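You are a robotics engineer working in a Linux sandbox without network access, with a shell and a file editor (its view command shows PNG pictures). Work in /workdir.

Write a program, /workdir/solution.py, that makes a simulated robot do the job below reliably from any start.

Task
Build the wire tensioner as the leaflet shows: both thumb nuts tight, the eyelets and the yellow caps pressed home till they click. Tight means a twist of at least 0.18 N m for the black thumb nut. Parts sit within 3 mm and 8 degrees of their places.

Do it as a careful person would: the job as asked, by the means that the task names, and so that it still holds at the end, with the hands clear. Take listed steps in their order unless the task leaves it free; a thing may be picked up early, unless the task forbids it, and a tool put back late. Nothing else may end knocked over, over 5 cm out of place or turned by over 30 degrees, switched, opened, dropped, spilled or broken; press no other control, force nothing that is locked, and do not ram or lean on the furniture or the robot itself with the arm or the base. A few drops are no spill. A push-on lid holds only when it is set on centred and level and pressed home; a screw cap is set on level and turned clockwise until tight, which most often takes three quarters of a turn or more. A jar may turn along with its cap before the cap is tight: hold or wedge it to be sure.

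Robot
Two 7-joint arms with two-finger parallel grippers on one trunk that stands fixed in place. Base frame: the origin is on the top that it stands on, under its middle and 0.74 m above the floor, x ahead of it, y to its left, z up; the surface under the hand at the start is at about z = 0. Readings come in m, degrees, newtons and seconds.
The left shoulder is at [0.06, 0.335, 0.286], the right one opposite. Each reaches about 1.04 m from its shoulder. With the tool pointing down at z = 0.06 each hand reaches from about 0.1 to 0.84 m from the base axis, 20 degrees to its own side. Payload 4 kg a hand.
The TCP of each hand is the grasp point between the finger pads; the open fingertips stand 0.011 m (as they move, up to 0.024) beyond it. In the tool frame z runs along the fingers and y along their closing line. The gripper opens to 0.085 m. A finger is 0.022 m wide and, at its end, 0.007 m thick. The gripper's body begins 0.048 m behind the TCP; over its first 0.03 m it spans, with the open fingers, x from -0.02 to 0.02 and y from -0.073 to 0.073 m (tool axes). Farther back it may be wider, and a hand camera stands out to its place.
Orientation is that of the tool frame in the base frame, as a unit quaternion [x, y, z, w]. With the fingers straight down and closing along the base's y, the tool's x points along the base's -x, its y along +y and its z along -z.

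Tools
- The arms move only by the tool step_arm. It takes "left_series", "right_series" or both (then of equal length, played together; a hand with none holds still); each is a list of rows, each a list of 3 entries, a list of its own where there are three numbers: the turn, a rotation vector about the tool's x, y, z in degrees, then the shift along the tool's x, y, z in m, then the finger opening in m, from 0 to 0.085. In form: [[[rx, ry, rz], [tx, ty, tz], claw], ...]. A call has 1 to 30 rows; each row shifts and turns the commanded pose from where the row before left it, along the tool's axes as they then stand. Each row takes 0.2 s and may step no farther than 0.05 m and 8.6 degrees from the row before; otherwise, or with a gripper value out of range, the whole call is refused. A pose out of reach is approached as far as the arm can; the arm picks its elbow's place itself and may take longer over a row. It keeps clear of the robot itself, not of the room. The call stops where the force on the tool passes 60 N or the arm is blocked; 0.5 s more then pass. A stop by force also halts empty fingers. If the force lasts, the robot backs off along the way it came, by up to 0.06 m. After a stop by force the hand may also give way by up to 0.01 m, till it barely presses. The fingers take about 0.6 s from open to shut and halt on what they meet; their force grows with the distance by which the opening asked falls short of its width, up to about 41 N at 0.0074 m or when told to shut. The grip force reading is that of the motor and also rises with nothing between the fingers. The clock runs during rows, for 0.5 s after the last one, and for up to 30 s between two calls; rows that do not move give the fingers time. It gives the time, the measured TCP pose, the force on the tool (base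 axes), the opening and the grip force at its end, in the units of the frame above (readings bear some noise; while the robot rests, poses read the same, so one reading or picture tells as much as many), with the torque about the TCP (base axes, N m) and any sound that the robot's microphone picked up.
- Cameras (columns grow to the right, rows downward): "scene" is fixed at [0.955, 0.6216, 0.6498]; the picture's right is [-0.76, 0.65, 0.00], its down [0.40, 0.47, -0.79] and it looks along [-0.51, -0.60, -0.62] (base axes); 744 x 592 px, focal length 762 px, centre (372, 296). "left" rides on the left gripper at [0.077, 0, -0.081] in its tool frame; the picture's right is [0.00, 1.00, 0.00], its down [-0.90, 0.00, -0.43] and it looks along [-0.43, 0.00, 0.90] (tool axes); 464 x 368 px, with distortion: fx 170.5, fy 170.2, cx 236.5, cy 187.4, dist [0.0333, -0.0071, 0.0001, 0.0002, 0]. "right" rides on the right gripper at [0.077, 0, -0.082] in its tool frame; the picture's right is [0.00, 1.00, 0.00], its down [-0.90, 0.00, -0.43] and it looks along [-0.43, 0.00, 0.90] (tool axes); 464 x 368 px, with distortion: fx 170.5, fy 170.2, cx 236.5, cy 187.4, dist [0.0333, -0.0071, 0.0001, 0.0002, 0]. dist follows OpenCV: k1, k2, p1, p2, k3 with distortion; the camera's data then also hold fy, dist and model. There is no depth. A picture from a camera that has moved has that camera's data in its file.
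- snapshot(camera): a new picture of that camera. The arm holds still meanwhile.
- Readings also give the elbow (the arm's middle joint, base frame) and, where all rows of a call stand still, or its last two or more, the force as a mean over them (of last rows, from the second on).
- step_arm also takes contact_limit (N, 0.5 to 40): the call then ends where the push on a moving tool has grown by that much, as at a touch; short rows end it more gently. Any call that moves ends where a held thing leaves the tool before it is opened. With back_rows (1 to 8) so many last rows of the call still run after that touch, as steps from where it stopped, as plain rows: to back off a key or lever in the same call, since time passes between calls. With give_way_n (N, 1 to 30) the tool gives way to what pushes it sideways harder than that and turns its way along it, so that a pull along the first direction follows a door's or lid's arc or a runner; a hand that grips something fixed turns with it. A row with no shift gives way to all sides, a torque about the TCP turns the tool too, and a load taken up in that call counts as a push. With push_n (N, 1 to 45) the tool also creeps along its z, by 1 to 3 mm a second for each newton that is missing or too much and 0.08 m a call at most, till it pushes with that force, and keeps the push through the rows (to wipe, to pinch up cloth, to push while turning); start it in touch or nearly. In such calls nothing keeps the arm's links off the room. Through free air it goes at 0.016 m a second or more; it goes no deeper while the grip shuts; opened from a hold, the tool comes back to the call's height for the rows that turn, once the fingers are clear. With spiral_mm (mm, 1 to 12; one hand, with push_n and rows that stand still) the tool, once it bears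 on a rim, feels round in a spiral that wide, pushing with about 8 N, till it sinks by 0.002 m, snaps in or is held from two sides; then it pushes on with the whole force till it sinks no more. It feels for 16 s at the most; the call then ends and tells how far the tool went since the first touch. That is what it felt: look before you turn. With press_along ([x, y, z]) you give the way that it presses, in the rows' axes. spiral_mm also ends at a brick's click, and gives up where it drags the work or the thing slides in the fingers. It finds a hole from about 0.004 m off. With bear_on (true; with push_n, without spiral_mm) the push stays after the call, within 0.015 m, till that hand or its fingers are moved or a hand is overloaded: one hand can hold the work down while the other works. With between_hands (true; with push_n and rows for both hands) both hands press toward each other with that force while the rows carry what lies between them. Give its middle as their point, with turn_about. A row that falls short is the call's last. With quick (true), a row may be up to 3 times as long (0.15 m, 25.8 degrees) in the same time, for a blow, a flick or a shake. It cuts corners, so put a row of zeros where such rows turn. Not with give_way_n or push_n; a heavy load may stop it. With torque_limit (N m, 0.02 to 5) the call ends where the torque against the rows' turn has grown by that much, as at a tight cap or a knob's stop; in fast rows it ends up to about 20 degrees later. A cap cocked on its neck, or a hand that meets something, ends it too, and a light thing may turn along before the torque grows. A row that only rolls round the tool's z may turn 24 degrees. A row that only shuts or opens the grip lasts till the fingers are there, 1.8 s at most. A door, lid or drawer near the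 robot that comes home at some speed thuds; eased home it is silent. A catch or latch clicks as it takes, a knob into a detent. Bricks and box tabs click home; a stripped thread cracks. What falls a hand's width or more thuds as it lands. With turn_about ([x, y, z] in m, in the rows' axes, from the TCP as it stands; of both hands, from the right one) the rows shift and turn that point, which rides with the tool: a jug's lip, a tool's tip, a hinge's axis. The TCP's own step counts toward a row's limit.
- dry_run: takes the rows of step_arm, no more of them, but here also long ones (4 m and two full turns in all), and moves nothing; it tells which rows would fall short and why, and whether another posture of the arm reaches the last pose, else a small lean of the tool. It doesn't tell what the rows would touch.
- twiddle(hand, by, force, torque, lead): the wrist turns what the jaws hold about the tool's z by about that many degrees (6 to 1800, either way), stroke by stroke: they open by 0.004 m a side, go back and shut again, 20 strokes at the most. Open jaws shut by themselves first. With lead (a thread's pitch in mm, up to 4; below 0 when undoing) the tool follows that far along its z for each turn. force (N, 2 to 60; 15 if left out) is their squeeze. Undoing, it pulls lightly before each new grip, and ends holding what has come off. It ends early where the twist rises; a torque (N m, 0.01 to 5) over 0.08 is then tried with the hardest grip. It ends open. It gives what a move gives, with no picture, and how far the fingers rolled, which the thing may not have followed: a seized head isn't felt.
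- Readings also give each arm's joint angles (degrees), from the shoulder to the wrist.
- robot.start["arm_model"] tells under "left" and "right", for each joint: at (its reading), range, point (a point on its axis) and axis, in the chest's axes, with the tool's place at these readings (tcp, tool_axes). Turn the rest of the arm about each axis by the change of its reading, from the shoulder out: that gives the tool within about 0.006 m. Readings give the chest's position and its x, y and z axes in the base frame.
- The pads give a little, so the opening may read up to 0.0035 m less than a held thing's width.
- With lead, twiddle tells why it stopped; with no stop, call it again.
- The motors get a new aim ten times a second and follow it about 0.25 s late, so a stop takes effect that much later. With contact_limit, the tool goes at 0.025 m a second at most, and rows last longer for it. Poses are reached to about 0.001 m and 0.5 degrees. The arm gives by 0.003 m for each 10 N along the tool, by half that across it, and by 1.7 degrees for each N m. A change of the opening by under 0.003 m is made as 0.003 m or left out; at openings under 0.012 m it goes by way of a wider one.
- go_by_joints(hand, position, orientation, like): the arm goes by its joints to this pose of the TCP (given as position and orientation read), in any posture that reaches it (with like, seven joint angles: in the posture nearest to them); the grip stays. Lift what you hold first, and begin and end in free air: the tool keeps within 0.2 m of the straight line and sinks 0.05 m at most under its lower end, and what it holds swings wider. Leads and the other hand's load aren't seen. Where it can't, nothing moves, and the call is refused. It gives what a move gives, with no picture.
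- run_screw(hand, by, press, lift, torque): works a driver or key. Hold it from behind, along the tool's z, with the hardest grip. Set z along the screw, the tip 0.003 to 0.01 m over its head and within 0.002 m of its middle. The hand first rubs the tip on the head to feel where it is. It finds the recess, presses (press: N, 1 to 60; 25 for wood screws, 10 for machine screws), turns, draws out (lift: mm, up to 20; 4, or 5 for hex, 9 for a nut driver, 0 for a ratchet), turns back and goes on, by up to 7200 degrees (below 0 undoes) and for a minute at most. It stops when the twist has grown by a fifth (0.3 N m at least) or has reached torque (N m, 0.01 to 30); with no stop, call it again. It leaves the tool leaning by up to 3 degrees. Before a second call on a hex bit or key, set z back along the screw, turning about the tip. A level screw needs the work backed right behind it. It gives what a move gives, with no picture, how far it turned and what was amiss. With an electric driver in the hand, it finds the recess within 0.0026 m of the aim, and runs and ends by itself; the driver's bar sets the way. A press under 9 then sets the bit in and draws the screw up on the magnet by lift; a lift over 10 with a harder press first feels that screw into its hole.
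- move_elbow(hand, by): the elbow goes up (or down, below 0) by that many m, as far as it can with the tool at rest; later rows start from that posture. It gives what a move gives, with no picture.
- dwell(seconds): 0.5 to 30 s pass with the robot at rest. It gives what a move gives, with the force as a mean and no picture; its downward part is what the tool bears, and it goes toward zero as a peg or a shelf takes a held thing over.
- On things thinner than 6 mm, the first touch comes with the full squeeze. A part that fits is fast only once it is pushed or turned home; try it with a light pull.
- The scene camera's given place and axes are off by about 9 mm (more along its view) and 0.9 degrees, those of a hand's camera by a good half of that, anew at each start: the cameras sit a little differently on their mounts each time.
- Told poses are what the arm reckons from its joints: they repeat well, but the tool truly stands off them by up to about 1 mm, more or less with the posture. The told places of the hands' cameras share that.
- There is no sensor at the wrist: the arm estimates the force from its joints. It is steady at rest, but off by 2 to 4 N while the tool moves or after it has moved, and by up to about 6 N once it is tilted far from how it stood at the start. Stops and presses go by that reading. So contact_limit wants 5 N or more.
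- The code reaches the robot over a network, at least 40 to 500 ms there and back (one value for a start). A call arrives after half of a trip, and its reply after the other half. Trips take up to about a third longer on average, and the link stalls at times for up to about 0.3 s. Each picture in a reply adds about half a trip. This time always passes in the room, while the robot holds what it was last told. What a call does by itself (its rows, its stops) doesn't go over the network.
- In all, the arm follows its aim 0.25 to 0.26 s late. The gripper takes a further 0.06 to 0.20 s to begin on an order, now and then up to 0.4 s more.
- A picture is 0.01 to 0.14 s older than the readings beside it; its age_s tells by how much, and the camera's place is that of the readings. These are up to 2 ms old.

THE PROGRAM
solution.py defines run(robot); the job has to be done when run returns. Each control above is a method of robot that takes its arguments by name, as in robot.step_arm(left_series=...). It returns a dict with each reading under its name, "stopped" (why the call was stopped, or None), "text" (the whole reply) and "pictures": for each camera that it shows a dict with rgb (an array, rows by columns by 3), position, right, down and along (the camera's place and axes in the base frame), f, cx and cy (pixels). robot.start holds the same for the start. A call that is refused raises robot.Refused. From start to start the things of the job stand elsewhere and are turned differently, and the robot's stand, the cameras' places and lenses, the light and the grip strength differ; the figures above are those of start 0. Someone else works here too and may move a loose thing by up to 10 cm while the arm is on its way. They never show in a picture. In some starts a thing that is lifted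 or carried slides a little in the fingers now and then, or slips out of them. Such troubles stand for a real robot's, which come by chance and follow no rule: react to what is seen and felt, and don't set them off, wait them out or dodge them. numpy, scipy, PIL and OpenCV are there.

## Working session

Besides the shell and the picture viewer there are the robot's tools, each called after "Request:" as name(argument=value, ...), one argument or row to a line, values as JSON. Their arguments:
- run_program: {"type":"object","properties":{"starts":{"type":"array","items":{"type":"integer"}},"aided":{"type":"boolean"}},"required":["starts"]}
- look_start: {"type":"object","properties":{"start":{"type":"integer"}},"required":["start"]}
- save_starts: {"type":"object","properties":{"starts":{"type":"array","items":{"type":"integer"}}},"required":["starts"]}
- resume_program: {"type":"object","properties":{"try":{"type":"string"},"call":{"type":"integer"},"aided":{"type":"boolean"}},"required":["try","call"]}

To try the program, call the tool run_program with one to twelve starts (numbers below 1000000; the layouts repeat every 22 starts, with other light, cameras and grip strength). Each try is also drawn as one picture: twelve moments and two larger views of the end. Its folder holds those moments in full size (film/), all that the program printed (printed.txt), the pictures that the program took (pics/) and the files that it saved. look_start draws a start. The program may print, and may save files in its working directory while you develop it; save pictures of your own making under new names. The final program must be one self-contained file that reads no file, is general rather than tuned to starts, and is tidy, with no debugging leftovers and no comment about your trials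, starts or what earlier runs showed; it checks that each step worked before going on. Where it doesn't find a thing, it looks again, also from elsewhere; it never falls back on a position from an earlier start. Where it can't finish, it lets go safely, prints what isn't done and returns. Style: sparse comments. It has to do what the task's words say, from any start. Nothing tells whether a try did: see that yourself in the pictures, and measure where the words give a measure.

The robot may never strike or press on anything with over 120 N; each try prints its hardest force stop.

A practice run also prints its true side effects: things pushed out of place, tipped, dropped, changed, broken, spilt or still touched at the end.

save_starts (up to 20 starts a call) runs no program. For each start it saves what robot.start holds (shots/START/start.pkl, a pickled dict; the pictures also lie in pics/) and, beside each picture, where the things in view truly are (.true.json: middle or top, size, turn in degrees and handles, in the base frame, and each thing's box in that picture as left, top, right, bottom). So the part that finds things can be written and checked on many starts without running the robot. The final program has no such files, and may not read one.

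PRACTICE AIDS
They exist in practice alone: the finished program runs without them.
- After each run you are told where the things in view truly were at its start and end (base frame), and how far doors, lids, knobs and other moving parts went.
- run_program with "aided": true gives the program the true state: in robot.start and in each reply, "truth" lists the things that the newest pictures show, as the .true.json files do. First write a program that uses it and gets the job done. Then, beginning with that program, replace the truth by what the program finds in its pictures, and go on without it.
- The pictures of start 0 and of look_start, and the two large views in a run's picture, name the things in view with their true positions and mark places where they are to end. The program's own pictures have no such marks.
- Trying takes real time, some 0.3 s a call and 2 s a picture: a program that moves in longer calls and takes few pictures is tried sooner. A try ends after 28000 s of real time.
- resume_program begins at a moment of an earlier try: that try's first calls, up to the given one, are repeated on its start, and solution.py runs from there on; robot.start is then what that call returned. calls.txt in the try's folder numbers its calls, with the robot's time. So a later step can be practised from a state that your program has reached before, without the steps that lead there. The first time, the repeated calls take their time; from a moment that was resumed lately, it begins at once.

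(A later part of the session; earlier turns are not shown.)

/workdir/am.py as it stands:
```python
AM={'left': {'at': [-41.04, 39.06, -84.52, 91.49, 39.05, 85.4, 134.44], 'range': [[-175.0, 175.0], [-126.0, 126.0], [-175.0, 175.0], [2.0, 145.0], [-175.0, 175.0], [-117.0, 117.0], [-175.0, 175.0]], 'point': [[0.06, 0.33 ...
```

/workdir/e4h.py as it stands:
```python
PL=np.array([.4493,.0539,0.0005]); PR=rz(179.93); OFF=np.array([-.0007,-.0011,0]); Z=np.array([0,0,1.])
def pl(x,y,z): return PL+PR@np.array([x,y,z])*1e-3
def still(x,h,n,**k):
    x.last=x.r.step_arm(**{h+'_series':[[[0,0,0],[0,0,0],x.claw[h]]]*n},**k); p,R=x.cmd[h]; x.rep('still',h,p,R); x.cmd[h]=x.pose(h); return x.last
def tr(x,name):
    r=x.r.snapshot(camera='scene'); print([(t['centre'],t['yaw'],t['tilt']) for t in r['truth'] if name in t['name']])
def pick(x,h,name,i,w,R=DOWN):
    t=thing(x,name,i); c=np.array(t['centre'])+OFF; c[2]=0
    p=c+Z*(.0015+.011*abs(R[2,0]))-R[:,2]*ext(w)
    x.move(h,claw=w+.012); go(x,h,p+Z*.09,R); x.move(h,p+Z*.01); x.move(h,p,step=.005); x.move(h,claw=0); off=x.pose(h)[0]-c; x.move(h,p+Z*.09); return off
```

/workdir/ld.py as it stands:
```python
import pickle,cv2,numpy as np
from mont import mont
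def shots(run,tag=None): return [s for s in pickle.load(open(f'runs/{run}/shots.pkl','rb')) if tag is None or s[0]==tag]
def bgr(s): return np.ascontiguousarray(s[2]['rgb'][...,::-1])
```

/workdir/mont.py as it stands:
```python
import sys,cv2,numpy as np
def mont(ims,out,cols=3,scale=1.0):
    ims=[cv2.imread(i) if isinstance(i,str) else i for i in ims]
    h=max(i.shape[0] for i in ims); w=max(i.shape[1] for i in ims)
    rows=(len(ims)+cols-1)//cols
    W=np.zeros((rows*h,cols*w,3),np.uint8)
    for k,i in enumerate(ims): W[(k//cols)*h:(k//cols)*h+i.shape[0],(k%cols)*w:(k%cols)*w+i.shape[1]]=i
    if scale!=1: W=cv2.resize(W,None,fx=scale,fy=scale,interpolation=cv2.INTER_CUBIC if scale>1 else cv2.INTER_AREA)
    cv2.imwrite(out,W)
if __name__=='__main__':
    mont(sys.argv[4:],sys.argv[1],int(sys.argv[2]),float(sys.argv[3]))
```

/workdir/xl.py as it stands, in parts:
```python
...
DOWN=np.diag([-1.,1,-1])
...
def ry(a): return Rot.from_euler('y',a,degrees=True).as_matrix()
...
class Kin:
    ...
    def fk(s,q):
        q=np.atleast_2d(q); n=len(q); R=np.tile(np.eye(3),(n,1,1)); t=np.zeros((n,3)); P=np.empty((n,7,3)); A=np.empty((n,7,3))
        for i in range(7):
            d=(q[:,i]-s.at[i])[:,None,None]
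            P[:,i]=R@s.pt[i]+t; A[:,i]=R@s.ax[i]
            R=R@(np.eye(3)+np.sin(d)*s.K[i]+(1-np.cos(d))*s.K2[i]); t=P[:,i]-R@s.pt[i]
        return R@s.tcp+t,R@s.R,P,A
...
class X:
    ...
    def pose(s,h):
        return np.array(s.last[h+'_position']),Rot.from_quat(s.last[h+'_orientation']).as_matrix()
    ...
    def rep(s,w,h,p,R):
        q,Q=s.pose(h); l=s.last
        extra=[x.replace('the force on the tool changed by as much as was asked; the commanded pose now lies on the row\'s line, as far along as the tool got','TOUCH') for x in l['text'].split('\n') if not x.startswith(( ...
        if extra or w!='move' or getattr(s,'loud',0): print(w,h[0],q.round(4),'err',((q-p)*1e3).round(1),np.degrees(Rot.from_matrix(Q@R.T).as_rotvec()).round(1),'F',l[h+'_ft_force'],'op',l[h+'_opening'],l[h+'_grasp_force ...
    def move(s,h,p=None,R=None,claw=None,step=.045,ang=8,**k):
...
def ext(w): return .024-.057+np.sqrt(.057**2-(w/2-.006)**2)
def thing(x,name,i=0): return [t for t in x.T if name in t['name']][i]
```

Request:
resume_program(
  try="007_start11",
  call=115,
  aided=true,
)

```text
start 11: the program ran to its end; ended at 495 s after 87 calls; force stops 0; side effects: none; picture: runs/008_start11/film.png
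truly, at the start (base frame, m): tensioner plate middle [0.45, 0.055, 0.029], turned 180.0 degrees; steel pressure disc middle [0.514, -0.15, 0.004], turned -68.0 degrees; white wiper pad middle [0.675, 0.058, 0.005], turned -124.0 degrees; white wiper pad middle [0.66, -0.077, 0.005], turned -31.0 degrees; steel pressure disc middle [0.698, 0.207, 0.004], turned -180.0 degrees; tension wheel middle [0.554, -0.077, 0.008], turned -6.0 degrees; orange dancer arm middle [0.16, 0.168, 0.016], turned -150.0 degrees; pink guide pulley middle [0.251, 0.094, 0.006], turned -50.0 degrees; pink guide pulley middle [0.194, 0.001, 0.006], turned -73.0 degrees; black thumb nut middle [0.754, 0.009, 0.008], turned 72.0 degrees; black thumb nut middle [0.822, 0.099, 0.008], turned -39.0 degrees; yellow retaining cap middle [0.25, -0.058, 0.007], turned -165.0 degrees; yellow retaining cap middle [0.33, 0.24, 0.007], turned 75.0 degrees; yellow retaining cap middle [0.39, 0.157, 0.007], turned -174.0 degrees; red wire eyelet middle [0.427, 0.222, 0.007], turned 111.0 degrees; red wire eyelet middle [0.627, -0.156, 0.007], turned 51.0 degrees
truly, at the end (base frame, m): tensioner plate middle [0.447, 0.057, 0.029], turned -179.0 degrees; steel pressure disc middle [0.521, 0.093, 0.046], turned -68.0 degrees; white wiper pad middle [0.521, 0.092, 0.027], turned -115.0 degrees; white wiper pad middle [0.52, 0.093, 0.037], turned -30.0 degrees; steel pressure disc middle [0.521, 0.092, 0.018], turned -179.0 degrees; tension wheel middle [0.459, 0.027, 0.022], turned -14.0 degrees; orange dancer arm middle [0.16, 0.168, 0.016], turned -150.0 degrees; pink guide pulley middle [0.416, 0.098, 0.02], turned -50.0 degrees; pink guide pulley middle [0.194, 0.001, 0.006], turned -73.0 degrees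; black thumb nut middle [0.521, 0.093, 0.058], turned 85.0 degrees; black thumb nut middle [0.822, 0.099, 0.008], turned -39.0 degrees; yellow retaining cap middle [0.25, -0.058, 0.007], turned -165.0 degrees; yellow retaining cap middle [0.33, 0.24, 0.007], turned 75.0 degrees; yellow retaining cap middle [0.416, 0.098, 0.033], turned -168.0 degrees; red wire eyelet middle [0.578, 0.094, 0.023], turned -178.0 degrees; red wire eyelet middle [0.627, -0.156, 0.007], turned 51.0 degrees
ttom at 13.7
[([0.416, 0.098, 0.02], -50.0, 0), ([0.194, 0.001, 0.006], -73.0, 0)]
go l [0.3889 0.1559 0.1154] err [-0.4  0.  -0.1] [ 0.  -0.1 -0.1] F [-0.5, 0.4, 0.5] op 0.0284 0.0 T [-0.19, -0.33, -0.01] t 466.5 
go l [0.4178 0.0956 0.1136] err [ 0.1 -0.2 -0.6] [ 0.  -0.1 -0.1] F [-1.3, 1.7, 0.2] op 0.0156 38.1 T [-0.35, -0.17, 0.02] t 472.1 
move l [0.4178 0.0959 0.0633] err [ 0.1  0.1 10.1] [ 0.  -0.1 -0.1] F [-1.1, 1.2, 0.5] op 0.0156 39.0 T [-0.27, -0.28, 0.1] t 474.5 ['stopped in row 4 (left hand): TOUCH']
cap bottom at 34.6
still l [0.4154 0.098  0.0563] err [-2.4  2.1 -7. ] [-0.3  0.1 -0. ] F [-0.3, 1.0, 1.7] op 0.0156 38.8 T [-0.06, -0.02, -0.08] t 479.1 ['the left tool went since the first touch: [-0.0028, 0.0022, -0.0068]', 'stopped in row 5 (left hand): it sank and bears again, or is held from two sides; the commanded pose is now the measured one']
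cap bottom at 27.6
[([0.25, -0.058, 0.007], -165.0, 0), ([0.33, 0.24, 0.007], 75.0, 0), ([0.416, 0.098, 0.035], -172.0, 2)]
move l [0.4156 0.0977 0.0563] err [ 0.2 -0.3 15. ] [0. 0. 0.] F [0.2, 1.1, 1.3] op 0.0156 39.2 T [-0.01, 0.1, -0.06] t 481.1 ['stopped in row 6 (left hand): TOUCH']
[([0.25, -0.058, 0.007], -165.0, 0), ([0.33, 0.24, 0.007], 75.0, 0), ([0.416, 0.098, 0.035], -172.0, 2)]
move l [0.4151 0.0978 0.0548] err [-0.5  0.1 13.5] [-0.1  0.1 -0. ] F [0.7, 0.8, 0.7] op 0.0156 39.2 T [0.02, 0.12, 0.0] t 484.1 ['heard: snap', 'stopped in row 11 (left hand): TOUCH']
[([0.25, -0.058, 0.007], -165.0, 0), ([0.33, 0.24, 0.007], 75.0, 0), ([0.416, 0.098, 0.033], -172.0, 1)]
move l [0.4156 0.0975 0.0541] err [ 0.5 -0.3 14.3] [ 0.1 -0.2 -0.1] F [0.1, 1.5, -0.2] op 0.0156 38.6 T [-0.17, -0.12, 0.04] t 488.0 ['stopped in row 15 (left hand): TOUCH']
[([0.25, -0.058, 0.007], -165.0, 0), ([0.33, 0.24, 0.007], 75.0, 0), ([0.416, 0.098, 0.033], -170.0, 1)]
move l [0.4157 0.0978 0.0531] err [ 0.1  0.3 14. ] [-0.  -0.1  0. ] F [-6.9, 6.0, 30.0] op 0.0156 38.6 T [0.01, 0.14, 0.04] t 491.7 
[([0.25, -0.058, 0.007], -165.0, 0), ([0.33, 0.24, 0.007], 75.0, 0), ([0.416, 0.098, 0.033], -168.0, 0)]
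move l [0.4157 0.0979 0.053 ] err [ 0.1  0.4 13.9] [-0.1  0.  -0. ] F [-0.1, 1.4, 1.4] op 0.0297 0.1 T [-0.12, 0.0, 0.09] t 493.2 
move l [0.4157 0.0979 0.0937] err [0.  0.  0.7] [-0.1  0.   0.1] F [-2.3, 0.8, -0.1] op 0.0297 0.0 T [-0.15, -0.34, 0.0] t 494.3 
[([0.25, -0.058, 0.007], -165.0, 0), ([0.33, 0.24, 0.007], 75.0, 0), ([0.416, 0.098, 0.033], -168.0, 0)]
[([0.416, 0.098, 0.02], -50.0, 0)]
real 1005.4008736610413
```

```bash
cd /workdir; sed 's/ left / /; s/; the commanded pose is now the measured one//; s/ (left hand)//; s/  */ /g' runs/008_start11/printed.txt | grep -v '^go' | head -24 | cut -c1-480; python3 -c "
from ld import *
S=shots('008_start11')
mont([bgr(s)[130:310,136:336] for s in S],'v/a.png',3,2.4)"
```

```text
move l [0.4595 0.0248 0.0495] err [-0.7 0.3 15.5] [0. 0.2 0.1] F [-1.2, 0.9, -0.7] op 0.0557 38.8 T [0.01, -0.18, 0.1] t 223.7 ['stopped in row 7: TOUCH']
wheel bottom at 28.0
[([0.461, 0.025, 0.036], -6.0, 0)]
move l [0.5217 0.0909 0.0815] err [-0.6 0.3 7.3] [0.1 0. 0. ] F [-1.1, 0.7, 1.7] op 0.0255 38.6 T [-0.04, -0.29, 0.02] t 252.8 ['stopped in row 5: TOUCH']
nut bottom at 55.8
still l [0.5199 0.0923 0.0808] err [-1.8 1.4 -0.7] [-0.6 0.3 -1.1] F [-8.4, -4.5, 8.4] op 0.0253 38.5 T [-0.02, 0.11, 0.15] t 269.8 ['the tool went since the first touch: [-0.0015, 0.0013, -0.0006]']
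nut bottom at 55.1
[([0.521, 0.093, 0.064], 73.0, 0), ([0.822, 0.099, 0.008], -39.0, 0)]
twiddle l [0.5204 0.092 0.08 ] err [ 0.5 -0.3 -0.8] [ 0.5 -0.9 1.1] F [-1.1, 1.0, 1.5] op 0.0385 0.0 T [-0.07, -0.21, -0.07] t 301.9 ['fingers rolled: 360.0', 'strokes: 4']
[([0.521, 0.093, 0.063], 75.0, 0), ([0.822, 0.099, 0.008], -39.0, 0)]
twiddle l [0.5208 0.0922 0.079 ] err [ 0.4 0.2 -1. ] [ 2.000e-01 1.000e-01 -1.699e+02] F [-1.4, 0.0, 0.2] op 0.0385 0.2 T [0.19, -0.1, 0.04] t 363.8 ['fingers rolled: 890.0', 'strokes: 6']
[([0.521, 0.093, 0.06], -94.0, 0), ([0.822, 0.099, 0.008], -39.0, 0)]
twiddle l [0.5199 0.0923 0.0761] err [-0.9 0.1 -2.9] [ 0.5 -0.4 0.1] F [-0.6, 0.6, -0.8] op 0.0385 0.0 T [-0.02, 0.06, 0.08] t 435.9 ['fingers rolled: 900.0', 'strokes: 6']
[([0.521, 0.093, 0.058], 85.0, 0), ([0.822, 0.099, 0.008], -39.0, 0)]
[([0.447, 0.057, 0.029], -179.0, 0)]
move l [0.4165 0.0962 0.0582] err [-0.6 0.4 21.2] [ 0.2 0.1 -0.1] F [-1.3, 2.3, 0.1] op 0.0317 38.8 T [-0.11, -0.15, 0.02] t 458.3 ['stopped in row 4: TOUCH']
pulley bottom at 33.7
still l [0.4155 0.0972 0.0382] err [ -1. 1. -20.] [-0.1 -0.1 -0. ] F [-0.9, 0.8, 1.0] op 0.0317 38.5 T [-0.04, -0.2, 0.12] t 461.9 ['the tool went since the first touch: [-0.001, 0.0013, -0.0198]', 'stopped in row 5: it sank and bears again, or is held from two sides']
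pulley bottom at 13.7
[([0.416, 0.098, 0.02], -50.0, 0), ([0.194, 0.001, 0.006], -73.0, 0)]
move l [0.4178 0.0959 0.0633] err [ 0.1 0.1 10.1] [ 0. -0.1 -0.1] F [-1.1, 1.2, 0.5] op 0.0156 39.0 T [-0.27, -0.28, 0.1] t 474.5 ['stopped in row 4: TOUCH']
cap bottom at 34.6
still l [0.4154 0.098 0.0563] err [-2.4 2.1 -7. ] [-0.3 0.1 -0. ] F [-0.3, 1.0, 1.7] op 0.0156 38.8 T [-0.06, -0.02, -0.08] t 479.1 ['the tool went since the first touch: [-0.0028, 0.0022, -0.0068]', 'stopped in row 5: it sank and bears again, or is held from two sides']
cap bottom at 27.6
```

View /workdir/v/a.png

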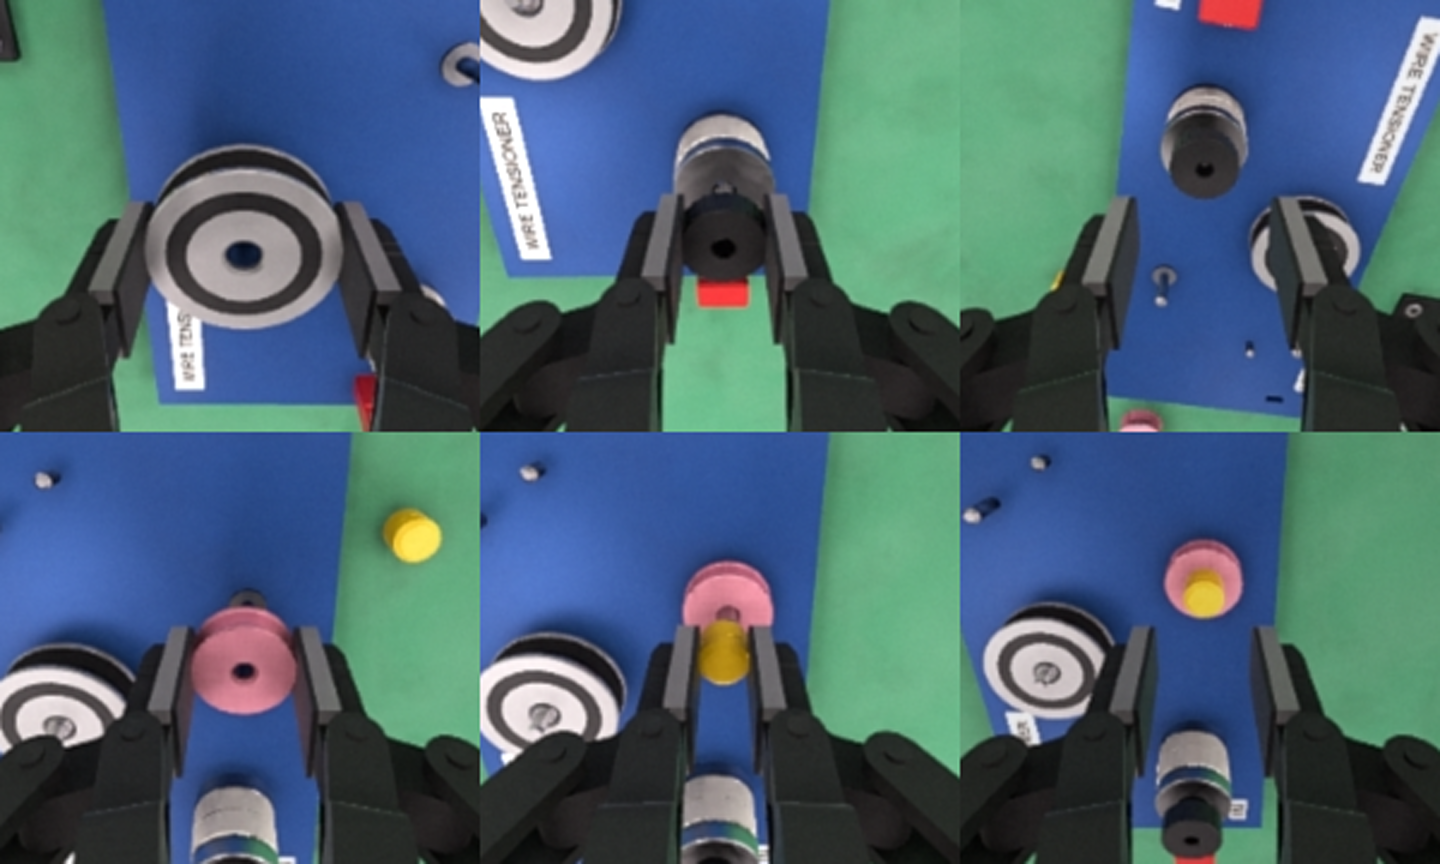

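```bash
cd /workdir; cat > ns.py <<'E'
import re,sys,pickle
from xl import *; from am import AM
K={h:Kin(AM[h],np.array([0,0,.2858])) for h in AM}
def sim(k,q,p1,R1,W=np.ones(7)):
    p0,R0=[a[0] for a in k.fk(q)[:2]]; rv=Rot.from_matrix(R0.T@R1).as_rotvec(); n=int(max(np.linalg.norm(p1-p0)/.004,np.linalg.norm(rv)/.02))+2
    for i in range(1,n+1):
        p=p0+(p1-p0)*i/n; R=R0@Rot.from_rotvec(rv*i/n).as_matrix()
        c,C,P,A=k.fk(q); e=np.r_[p-c[0],Rot.from_matrix(R@C[0].T).as_rotvec()]
        J=np.c_[np.cross(A[0],c-P[0]),A[0]].T
        q=q+W*(J.T@np.linalg.solve((J*W)@J.T+1e-6*np.eye(6),e))
    return q
for run in['004_start11','006_start11']:
    prev={h:np.radians(AM[h]['at']) for h in AM}
    for l in open(f'runs/{run}/printed.txt'):
        m=re.match(r'(move|go) (left|right).* J (\[[^]]*\])',l)
        if not m: continue
        h=m[2]; q=np.radians(eval(m[3]))
        if m[1]=='move' and np.abs(q-prev[h]).max()>.06:
            p,R=[a[0] for a in K[h].fk(q)[:2]]; s=sim(K[h],prev[h],p,R)
            print(h[0],np.degrees(prev[h]).round(0),'d',np.degrees(q-prev[h]).round(0),'miss',np.degrees(q-s).round(0),((K[h].fk(q)[2][0,3]-K[h].fk(s)[2][0,3])*1e3).round(0))
        prev[h]=q
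E
python3 ns.py | sed 's/\. / /g; s/\.\]/]/g; s/  */ /g'
```

```text
l [-41 39 -85 91 39 85 134] d [ 38 4 13 -8 2 -3 -23] miss [ 0 -0 0 -0 -0 -0 0] [-1 -0 1]
r [ 4 23 -36 87 14 74 138] d [ 29 -36 65 20 -8 9 37] miss [ 61 -3 48 1 9 0 -15] [ -3 -83 -3]
l [ -3 43 -72 83 41 82 111] d [ 4 20 5 -15 -7 10 10] miss [ 0 -0 1 -0 -1 -0 0] [-1 -1 2]
l [ 1 64 -66 69 34 93 121] d [ 1 -1 7 10 20 -23 -6] miss [-0 0 -0 -0 0 0 -0] [ 0 0 -1]
l [ 2 62 -59 78 54 69 115] d [-25 -11 -5 33 2 -12 -2] miss [-0 0 -0 -0 0 0 -0] [ 0 1 -1]
l [-24 51 -64 111 56 57 112] d [ 3 3 6 6 8 -8 -8] miss [ 0 -0 0 0 -0 -0 0] [-0 -1 1]
l [-21 53 -58 117 63 50 105] d [-6 -5 -9 -3 -9 7 7] miss [-0 0 -1 -0 1 1 -0] [ 1 2 -3]
l [-26 48 -67 114 54 57 112] d [ 16 -14 -3 23 -3 -15 -30] miss [ 0 -0 1 0 -0 -0 1] [-2 -1 2]
l [-10 34 -70 137 51 42 82] d [ 11 9 1 8 20 -1 -29] miss [ -5 8 -12 -0 5 10 -7] [ 44 23 -35]
l [-21 39 -38 103 31 49 148] d [ 4 11 4 -8 5 -3 -1] miss [-0 0 -0 -0 0 0 -0] [ 0 1 -0]
l [-17 50 -34 96 36 46 147] d [ -5 -13 -9 -10 -10 22 8] miss [-0 0 -0 -0 0 0 -0] [ 0 1 -1]
l [ 52 30 50 115 -31 49 -95] d [-10 11 -13 5 -14 -15 12] miss [-0 -0 -0 -0 0 -0 -0] [0 1 0]
l [ 42 41 37 120 -46 34 -83] d [ 14 -16 18 -9 20 22 -17] miss [ 0 0 1 0 -0 0 0] [-0 -2 -1]
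l [ 18 22 3 112 -2 46 -125] d [ -1 15 -2 6 1 -21 -1] miss [-1 0 -1 -0 2 -0 -2] [ 1 4 -0]
l [ 17 37 1 119 -1 24 -126] d [ 1 -15 2 -6 0 21 0] miss [ 1 -0 1 0 -1 0 1] [-1 -3 0]
l [ 57 18 48 132 -21 38 -173] d [-20 15 -23 5 -26 -20 24] miss [ 1 0 1 0 -1 0 1] [-1 -2 -1]
l [ 37 33 25 137 -48 18 -150] d [ 40 -19 46 -10 30 31 -26] miss [11 4 16 0 -6 2 8] [ -6 -34 -6]
l [ 65 16 58 130 -21 42 -173] d [-25 18 -28 7 -34 -23 31] miss [ 0 0 1 0 -1 0 1] [-1 -2 -1]
l [ 40 34 30 138 -54 20 -142] d [ 27 -17 30 -7 33 23 -30] miss [ 1 0 1 0 -0 0 1] [-0 -2 -1]
l [ 24 75 -30 11 -145 -87 -30] d [-2 3 3 13 -2 14 -4] miss [ 0 -0 3 0 -3 0 1] [-1 -3 2]
l [ 22 78 -27 24 -147 -72 -34] d [ 4 -2 -2 -23 1 -21 8] miss [ 0 0 -2 -1 2 -1 0] [ 0 -2 -3]
l [ 26 76 -30 2 -146 -94 -27] d [-5 2 1 25 0 23 -9] miss [ 0 -0 1 0 -1 0 0] [-0 -1 1]
l [ 21 77 -29 27 -146 -71 -36] d [ 2 -4 -2 -10 0 -13 4] miss [-0 0 -1 -0 1 -0 -0] [ 1 1 -1]
l [ 25 20 -32 127 -163 -37 -69] d [ 14 14 16 6 16 21 -14] miss [-0 0 -1 -0 1 -0 -1] [ 1 1 -0]
l [ 38 34 -16 133 -147 -17 -84] d [-19 -21 -20 -11 -22 -31 21] miss [ 1 -0 1 0 -0 0 0] [-1 -1 0]
l [ 27 16 -29 125 -168 -41 -64] d [ 14 18 15 8 17 25 -16] miss [-1 0 -1 -0 1 -0 -1] [ 2 1 -0]
l [ 40 34 -14 133 -151 -16 -80] d [-14 -18 -16 -8 -16 -25 15] miss [ 1 -0 1 0 -0 0 0] [-1 -1 0]
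l [ 32 56 -18 54 -165 -73 -47] d [-4 8 -9 5 12 10 -7] miss [ -4 2 -10 -0 10 -2 -5] [ 17 20 -10]
l [ 29 64 -26 58 -153 -63 -54] d [ -0 -9 -4 -10 -2 -18 3] miss [-0 0 -1 -0 1 -0 -1] [ 2 2 -1]
l [ 29 56 -28 52 -156 -77 -51] d [-2 9 -2 7 7 13 -4] miss [-1 1 -4 -0 4 -1 -2] [ 7 7 -5]
l [ 28 65 -30 58 -150 -64 -56] d [ -0 -8 -3 -7 -2 -14 2] miss [-0 0 -1 -0 1 -0 -0] [ 1 1 -1]
l [ 24 6 -30 144 -175 -31 -89] d [-26 11 -34 0 25 -0 -29] miss [-28 8 -35 -1 21 -4 -25] [ 60 34 -12]
l [ -2 17 -64 145 -150 -32 -118] d [-50 8 -63 -20 -9 -40 3] miss [ 3 2 1 -0 1 -1 -3] [15 3 -4]
l [ -26 62 16 40 -105 86 -136] d [-94 61 -73 105 176 -65 -39] miss [ -77 34 -76 -2 144 -78 -175] [-492 17 -232]
```

```bash
cd /workdir; sed -i "s/'t',l\['time'\],/'t',l['time'],'real',round(time.time()-T0),/; s/^DOWN=/T0=time.time()\nDOWN=/" xl.py
cat > e6.py <<'E'
def put(x,h,name,px,py,top,z,off,R=DOWN):
    x.move(h,pl(px,py,top+25)+off,R); x.move(h,pl(px,py,top+3)+off)
    x.move(h,pl(px,py,z-2)+off,step=.003,contact_limit=6); print(name,'bottom at',round((x.pose(h)[0][2]-off[2])*1e3,1))
    if x.pose(h)[0][2]>(top-1)*1e-3+off[2]:
        still(x,h,5,push_n=8,spiral_mm=3); print(name,'bottom at',round((x.pose(h)[0][2]-off[2])*1e3,1))
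def pick(x,h,name,i,w,R=DOWN,cl=0):
    t=thing(x,name,i); c=np.array(t['centre'])+OFF; c[2]=0
    p=c+Z*(.0015+.011*abs(R[2,0]))-R[:,2]*ext(w)
    x.move(h,p+Z*.08,R,claw=w+.012); x.move(h,p); x.move(h,claw=cl); off=x.pose(h)[0]-c; x.move(h,p+Z*.08); return off
def roll(x,h,deg,claw,step=24,dz=0,pre=[],**k):
    n=int(np.ceil(abs(deg)/step)); rows=[[[0,0,0],[0,0,0],c] for c in pre]+[[[0,0,deg/n],[0,0,dz/n],claw]]*n
    R0=x.pose(h)[1]; j=x.last[h+'_joint angles'][6]
    x.last=x.r.step_arm(**{h+'_series':rows},**k); x.cmd[h]=x.pose(h); x.claw[h]=claw
    x.rep(f"roll {deg} j7 {j}->{x.last[h+'_joint angles'][6]}",h,*x.cmd[h])
def tr(x,*name): print([(t['centre'],t['yaw'],t['tilt']) for t in x.r.snapshot(camera='scene')['truth'] if any(n in t['name'] for n in name) and abs(t['centre'][0]-.46)<.03 and abs(t['centre'][1]-.04)<.03])
def run(robot):
    x=X(robot); h='left'; x.T=robot.start['truth']; print('begin',time.time())
    x.move('right',[.35,-.25,.3],DOWN)
    off=pick(x,h,'pad',0,.036,cl=.033); x.loud=1
    for c in(.033,.030,.027): x.move(h,claw=c)
    x.loud=0; x.move(h,x.cmd[h][0]-Z*.08); x.move(h,claw=.05); x.move(h,x.cmd[h][0]+Z*.08)
    off=pick(x,h,'wheel',0,.056); off[1]=0
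    put(x,h,'wheel',-12,30,30,14,off); x.move(h,claw=.07); x.move(h,x.pose(h)[0]+Z*.08)
    R=DOWN@ry(-14)
    off=pick(x,h,'nut',0,.026,R); p=np.array([.66,.13,0]); x.move(h,p+off+Z*.08,R); x.move(h,p+off); x.move(h,claw=.04); x.move(h,p+off+Z*.08)
    x.T=robot.snapshot(camera='scene')['truth']
    off=pick(x,h,'nut',0,.026); off[1]=0
    put(x,h,'nut',-12,30,38.5,30,off); tr(x,'nut','plate')
    j=x.last[h+'_joint angles'][6]; roll(x,h,165-j,.025,torque_limit=.15)
    for i in range(8):
        roll(x,h,-320,.034,pre=[.034]*2)
        roll(x,h,320,.025,dz=.00089,pre=[.025]*3,torque_limit=.15); s=x.last['stopped']; tr(x,'nut','plate')
        if s: break
    roll(x,h,-90,.034,pre=[.034]*2)
    x.move(h,claw=0); x.loud=1
    for i in range(8):
        roll(x,h,5,0,step=2.5)
        if i%2: tr(x,'nut','plate')
    x.move(h,claw=.04)
    x.last=x.r.twiddle(hand=h,by=90,lead=1,torque=.3); x.rep('twiddle',h,*x.cmd[h]); tr(x,'nut','plate')
    print('end',time.time())
E
cat am.py xl.py e4h.py e6.py > solution.py; (for i in $(seq 60); do sleep 10; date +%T; ps -eo pcpu,rss,args --sort=-pcpu | head -4 | cut -c1-150; done) > /tmp/ps.log 2>&1 &
```

```text
(no output)
```

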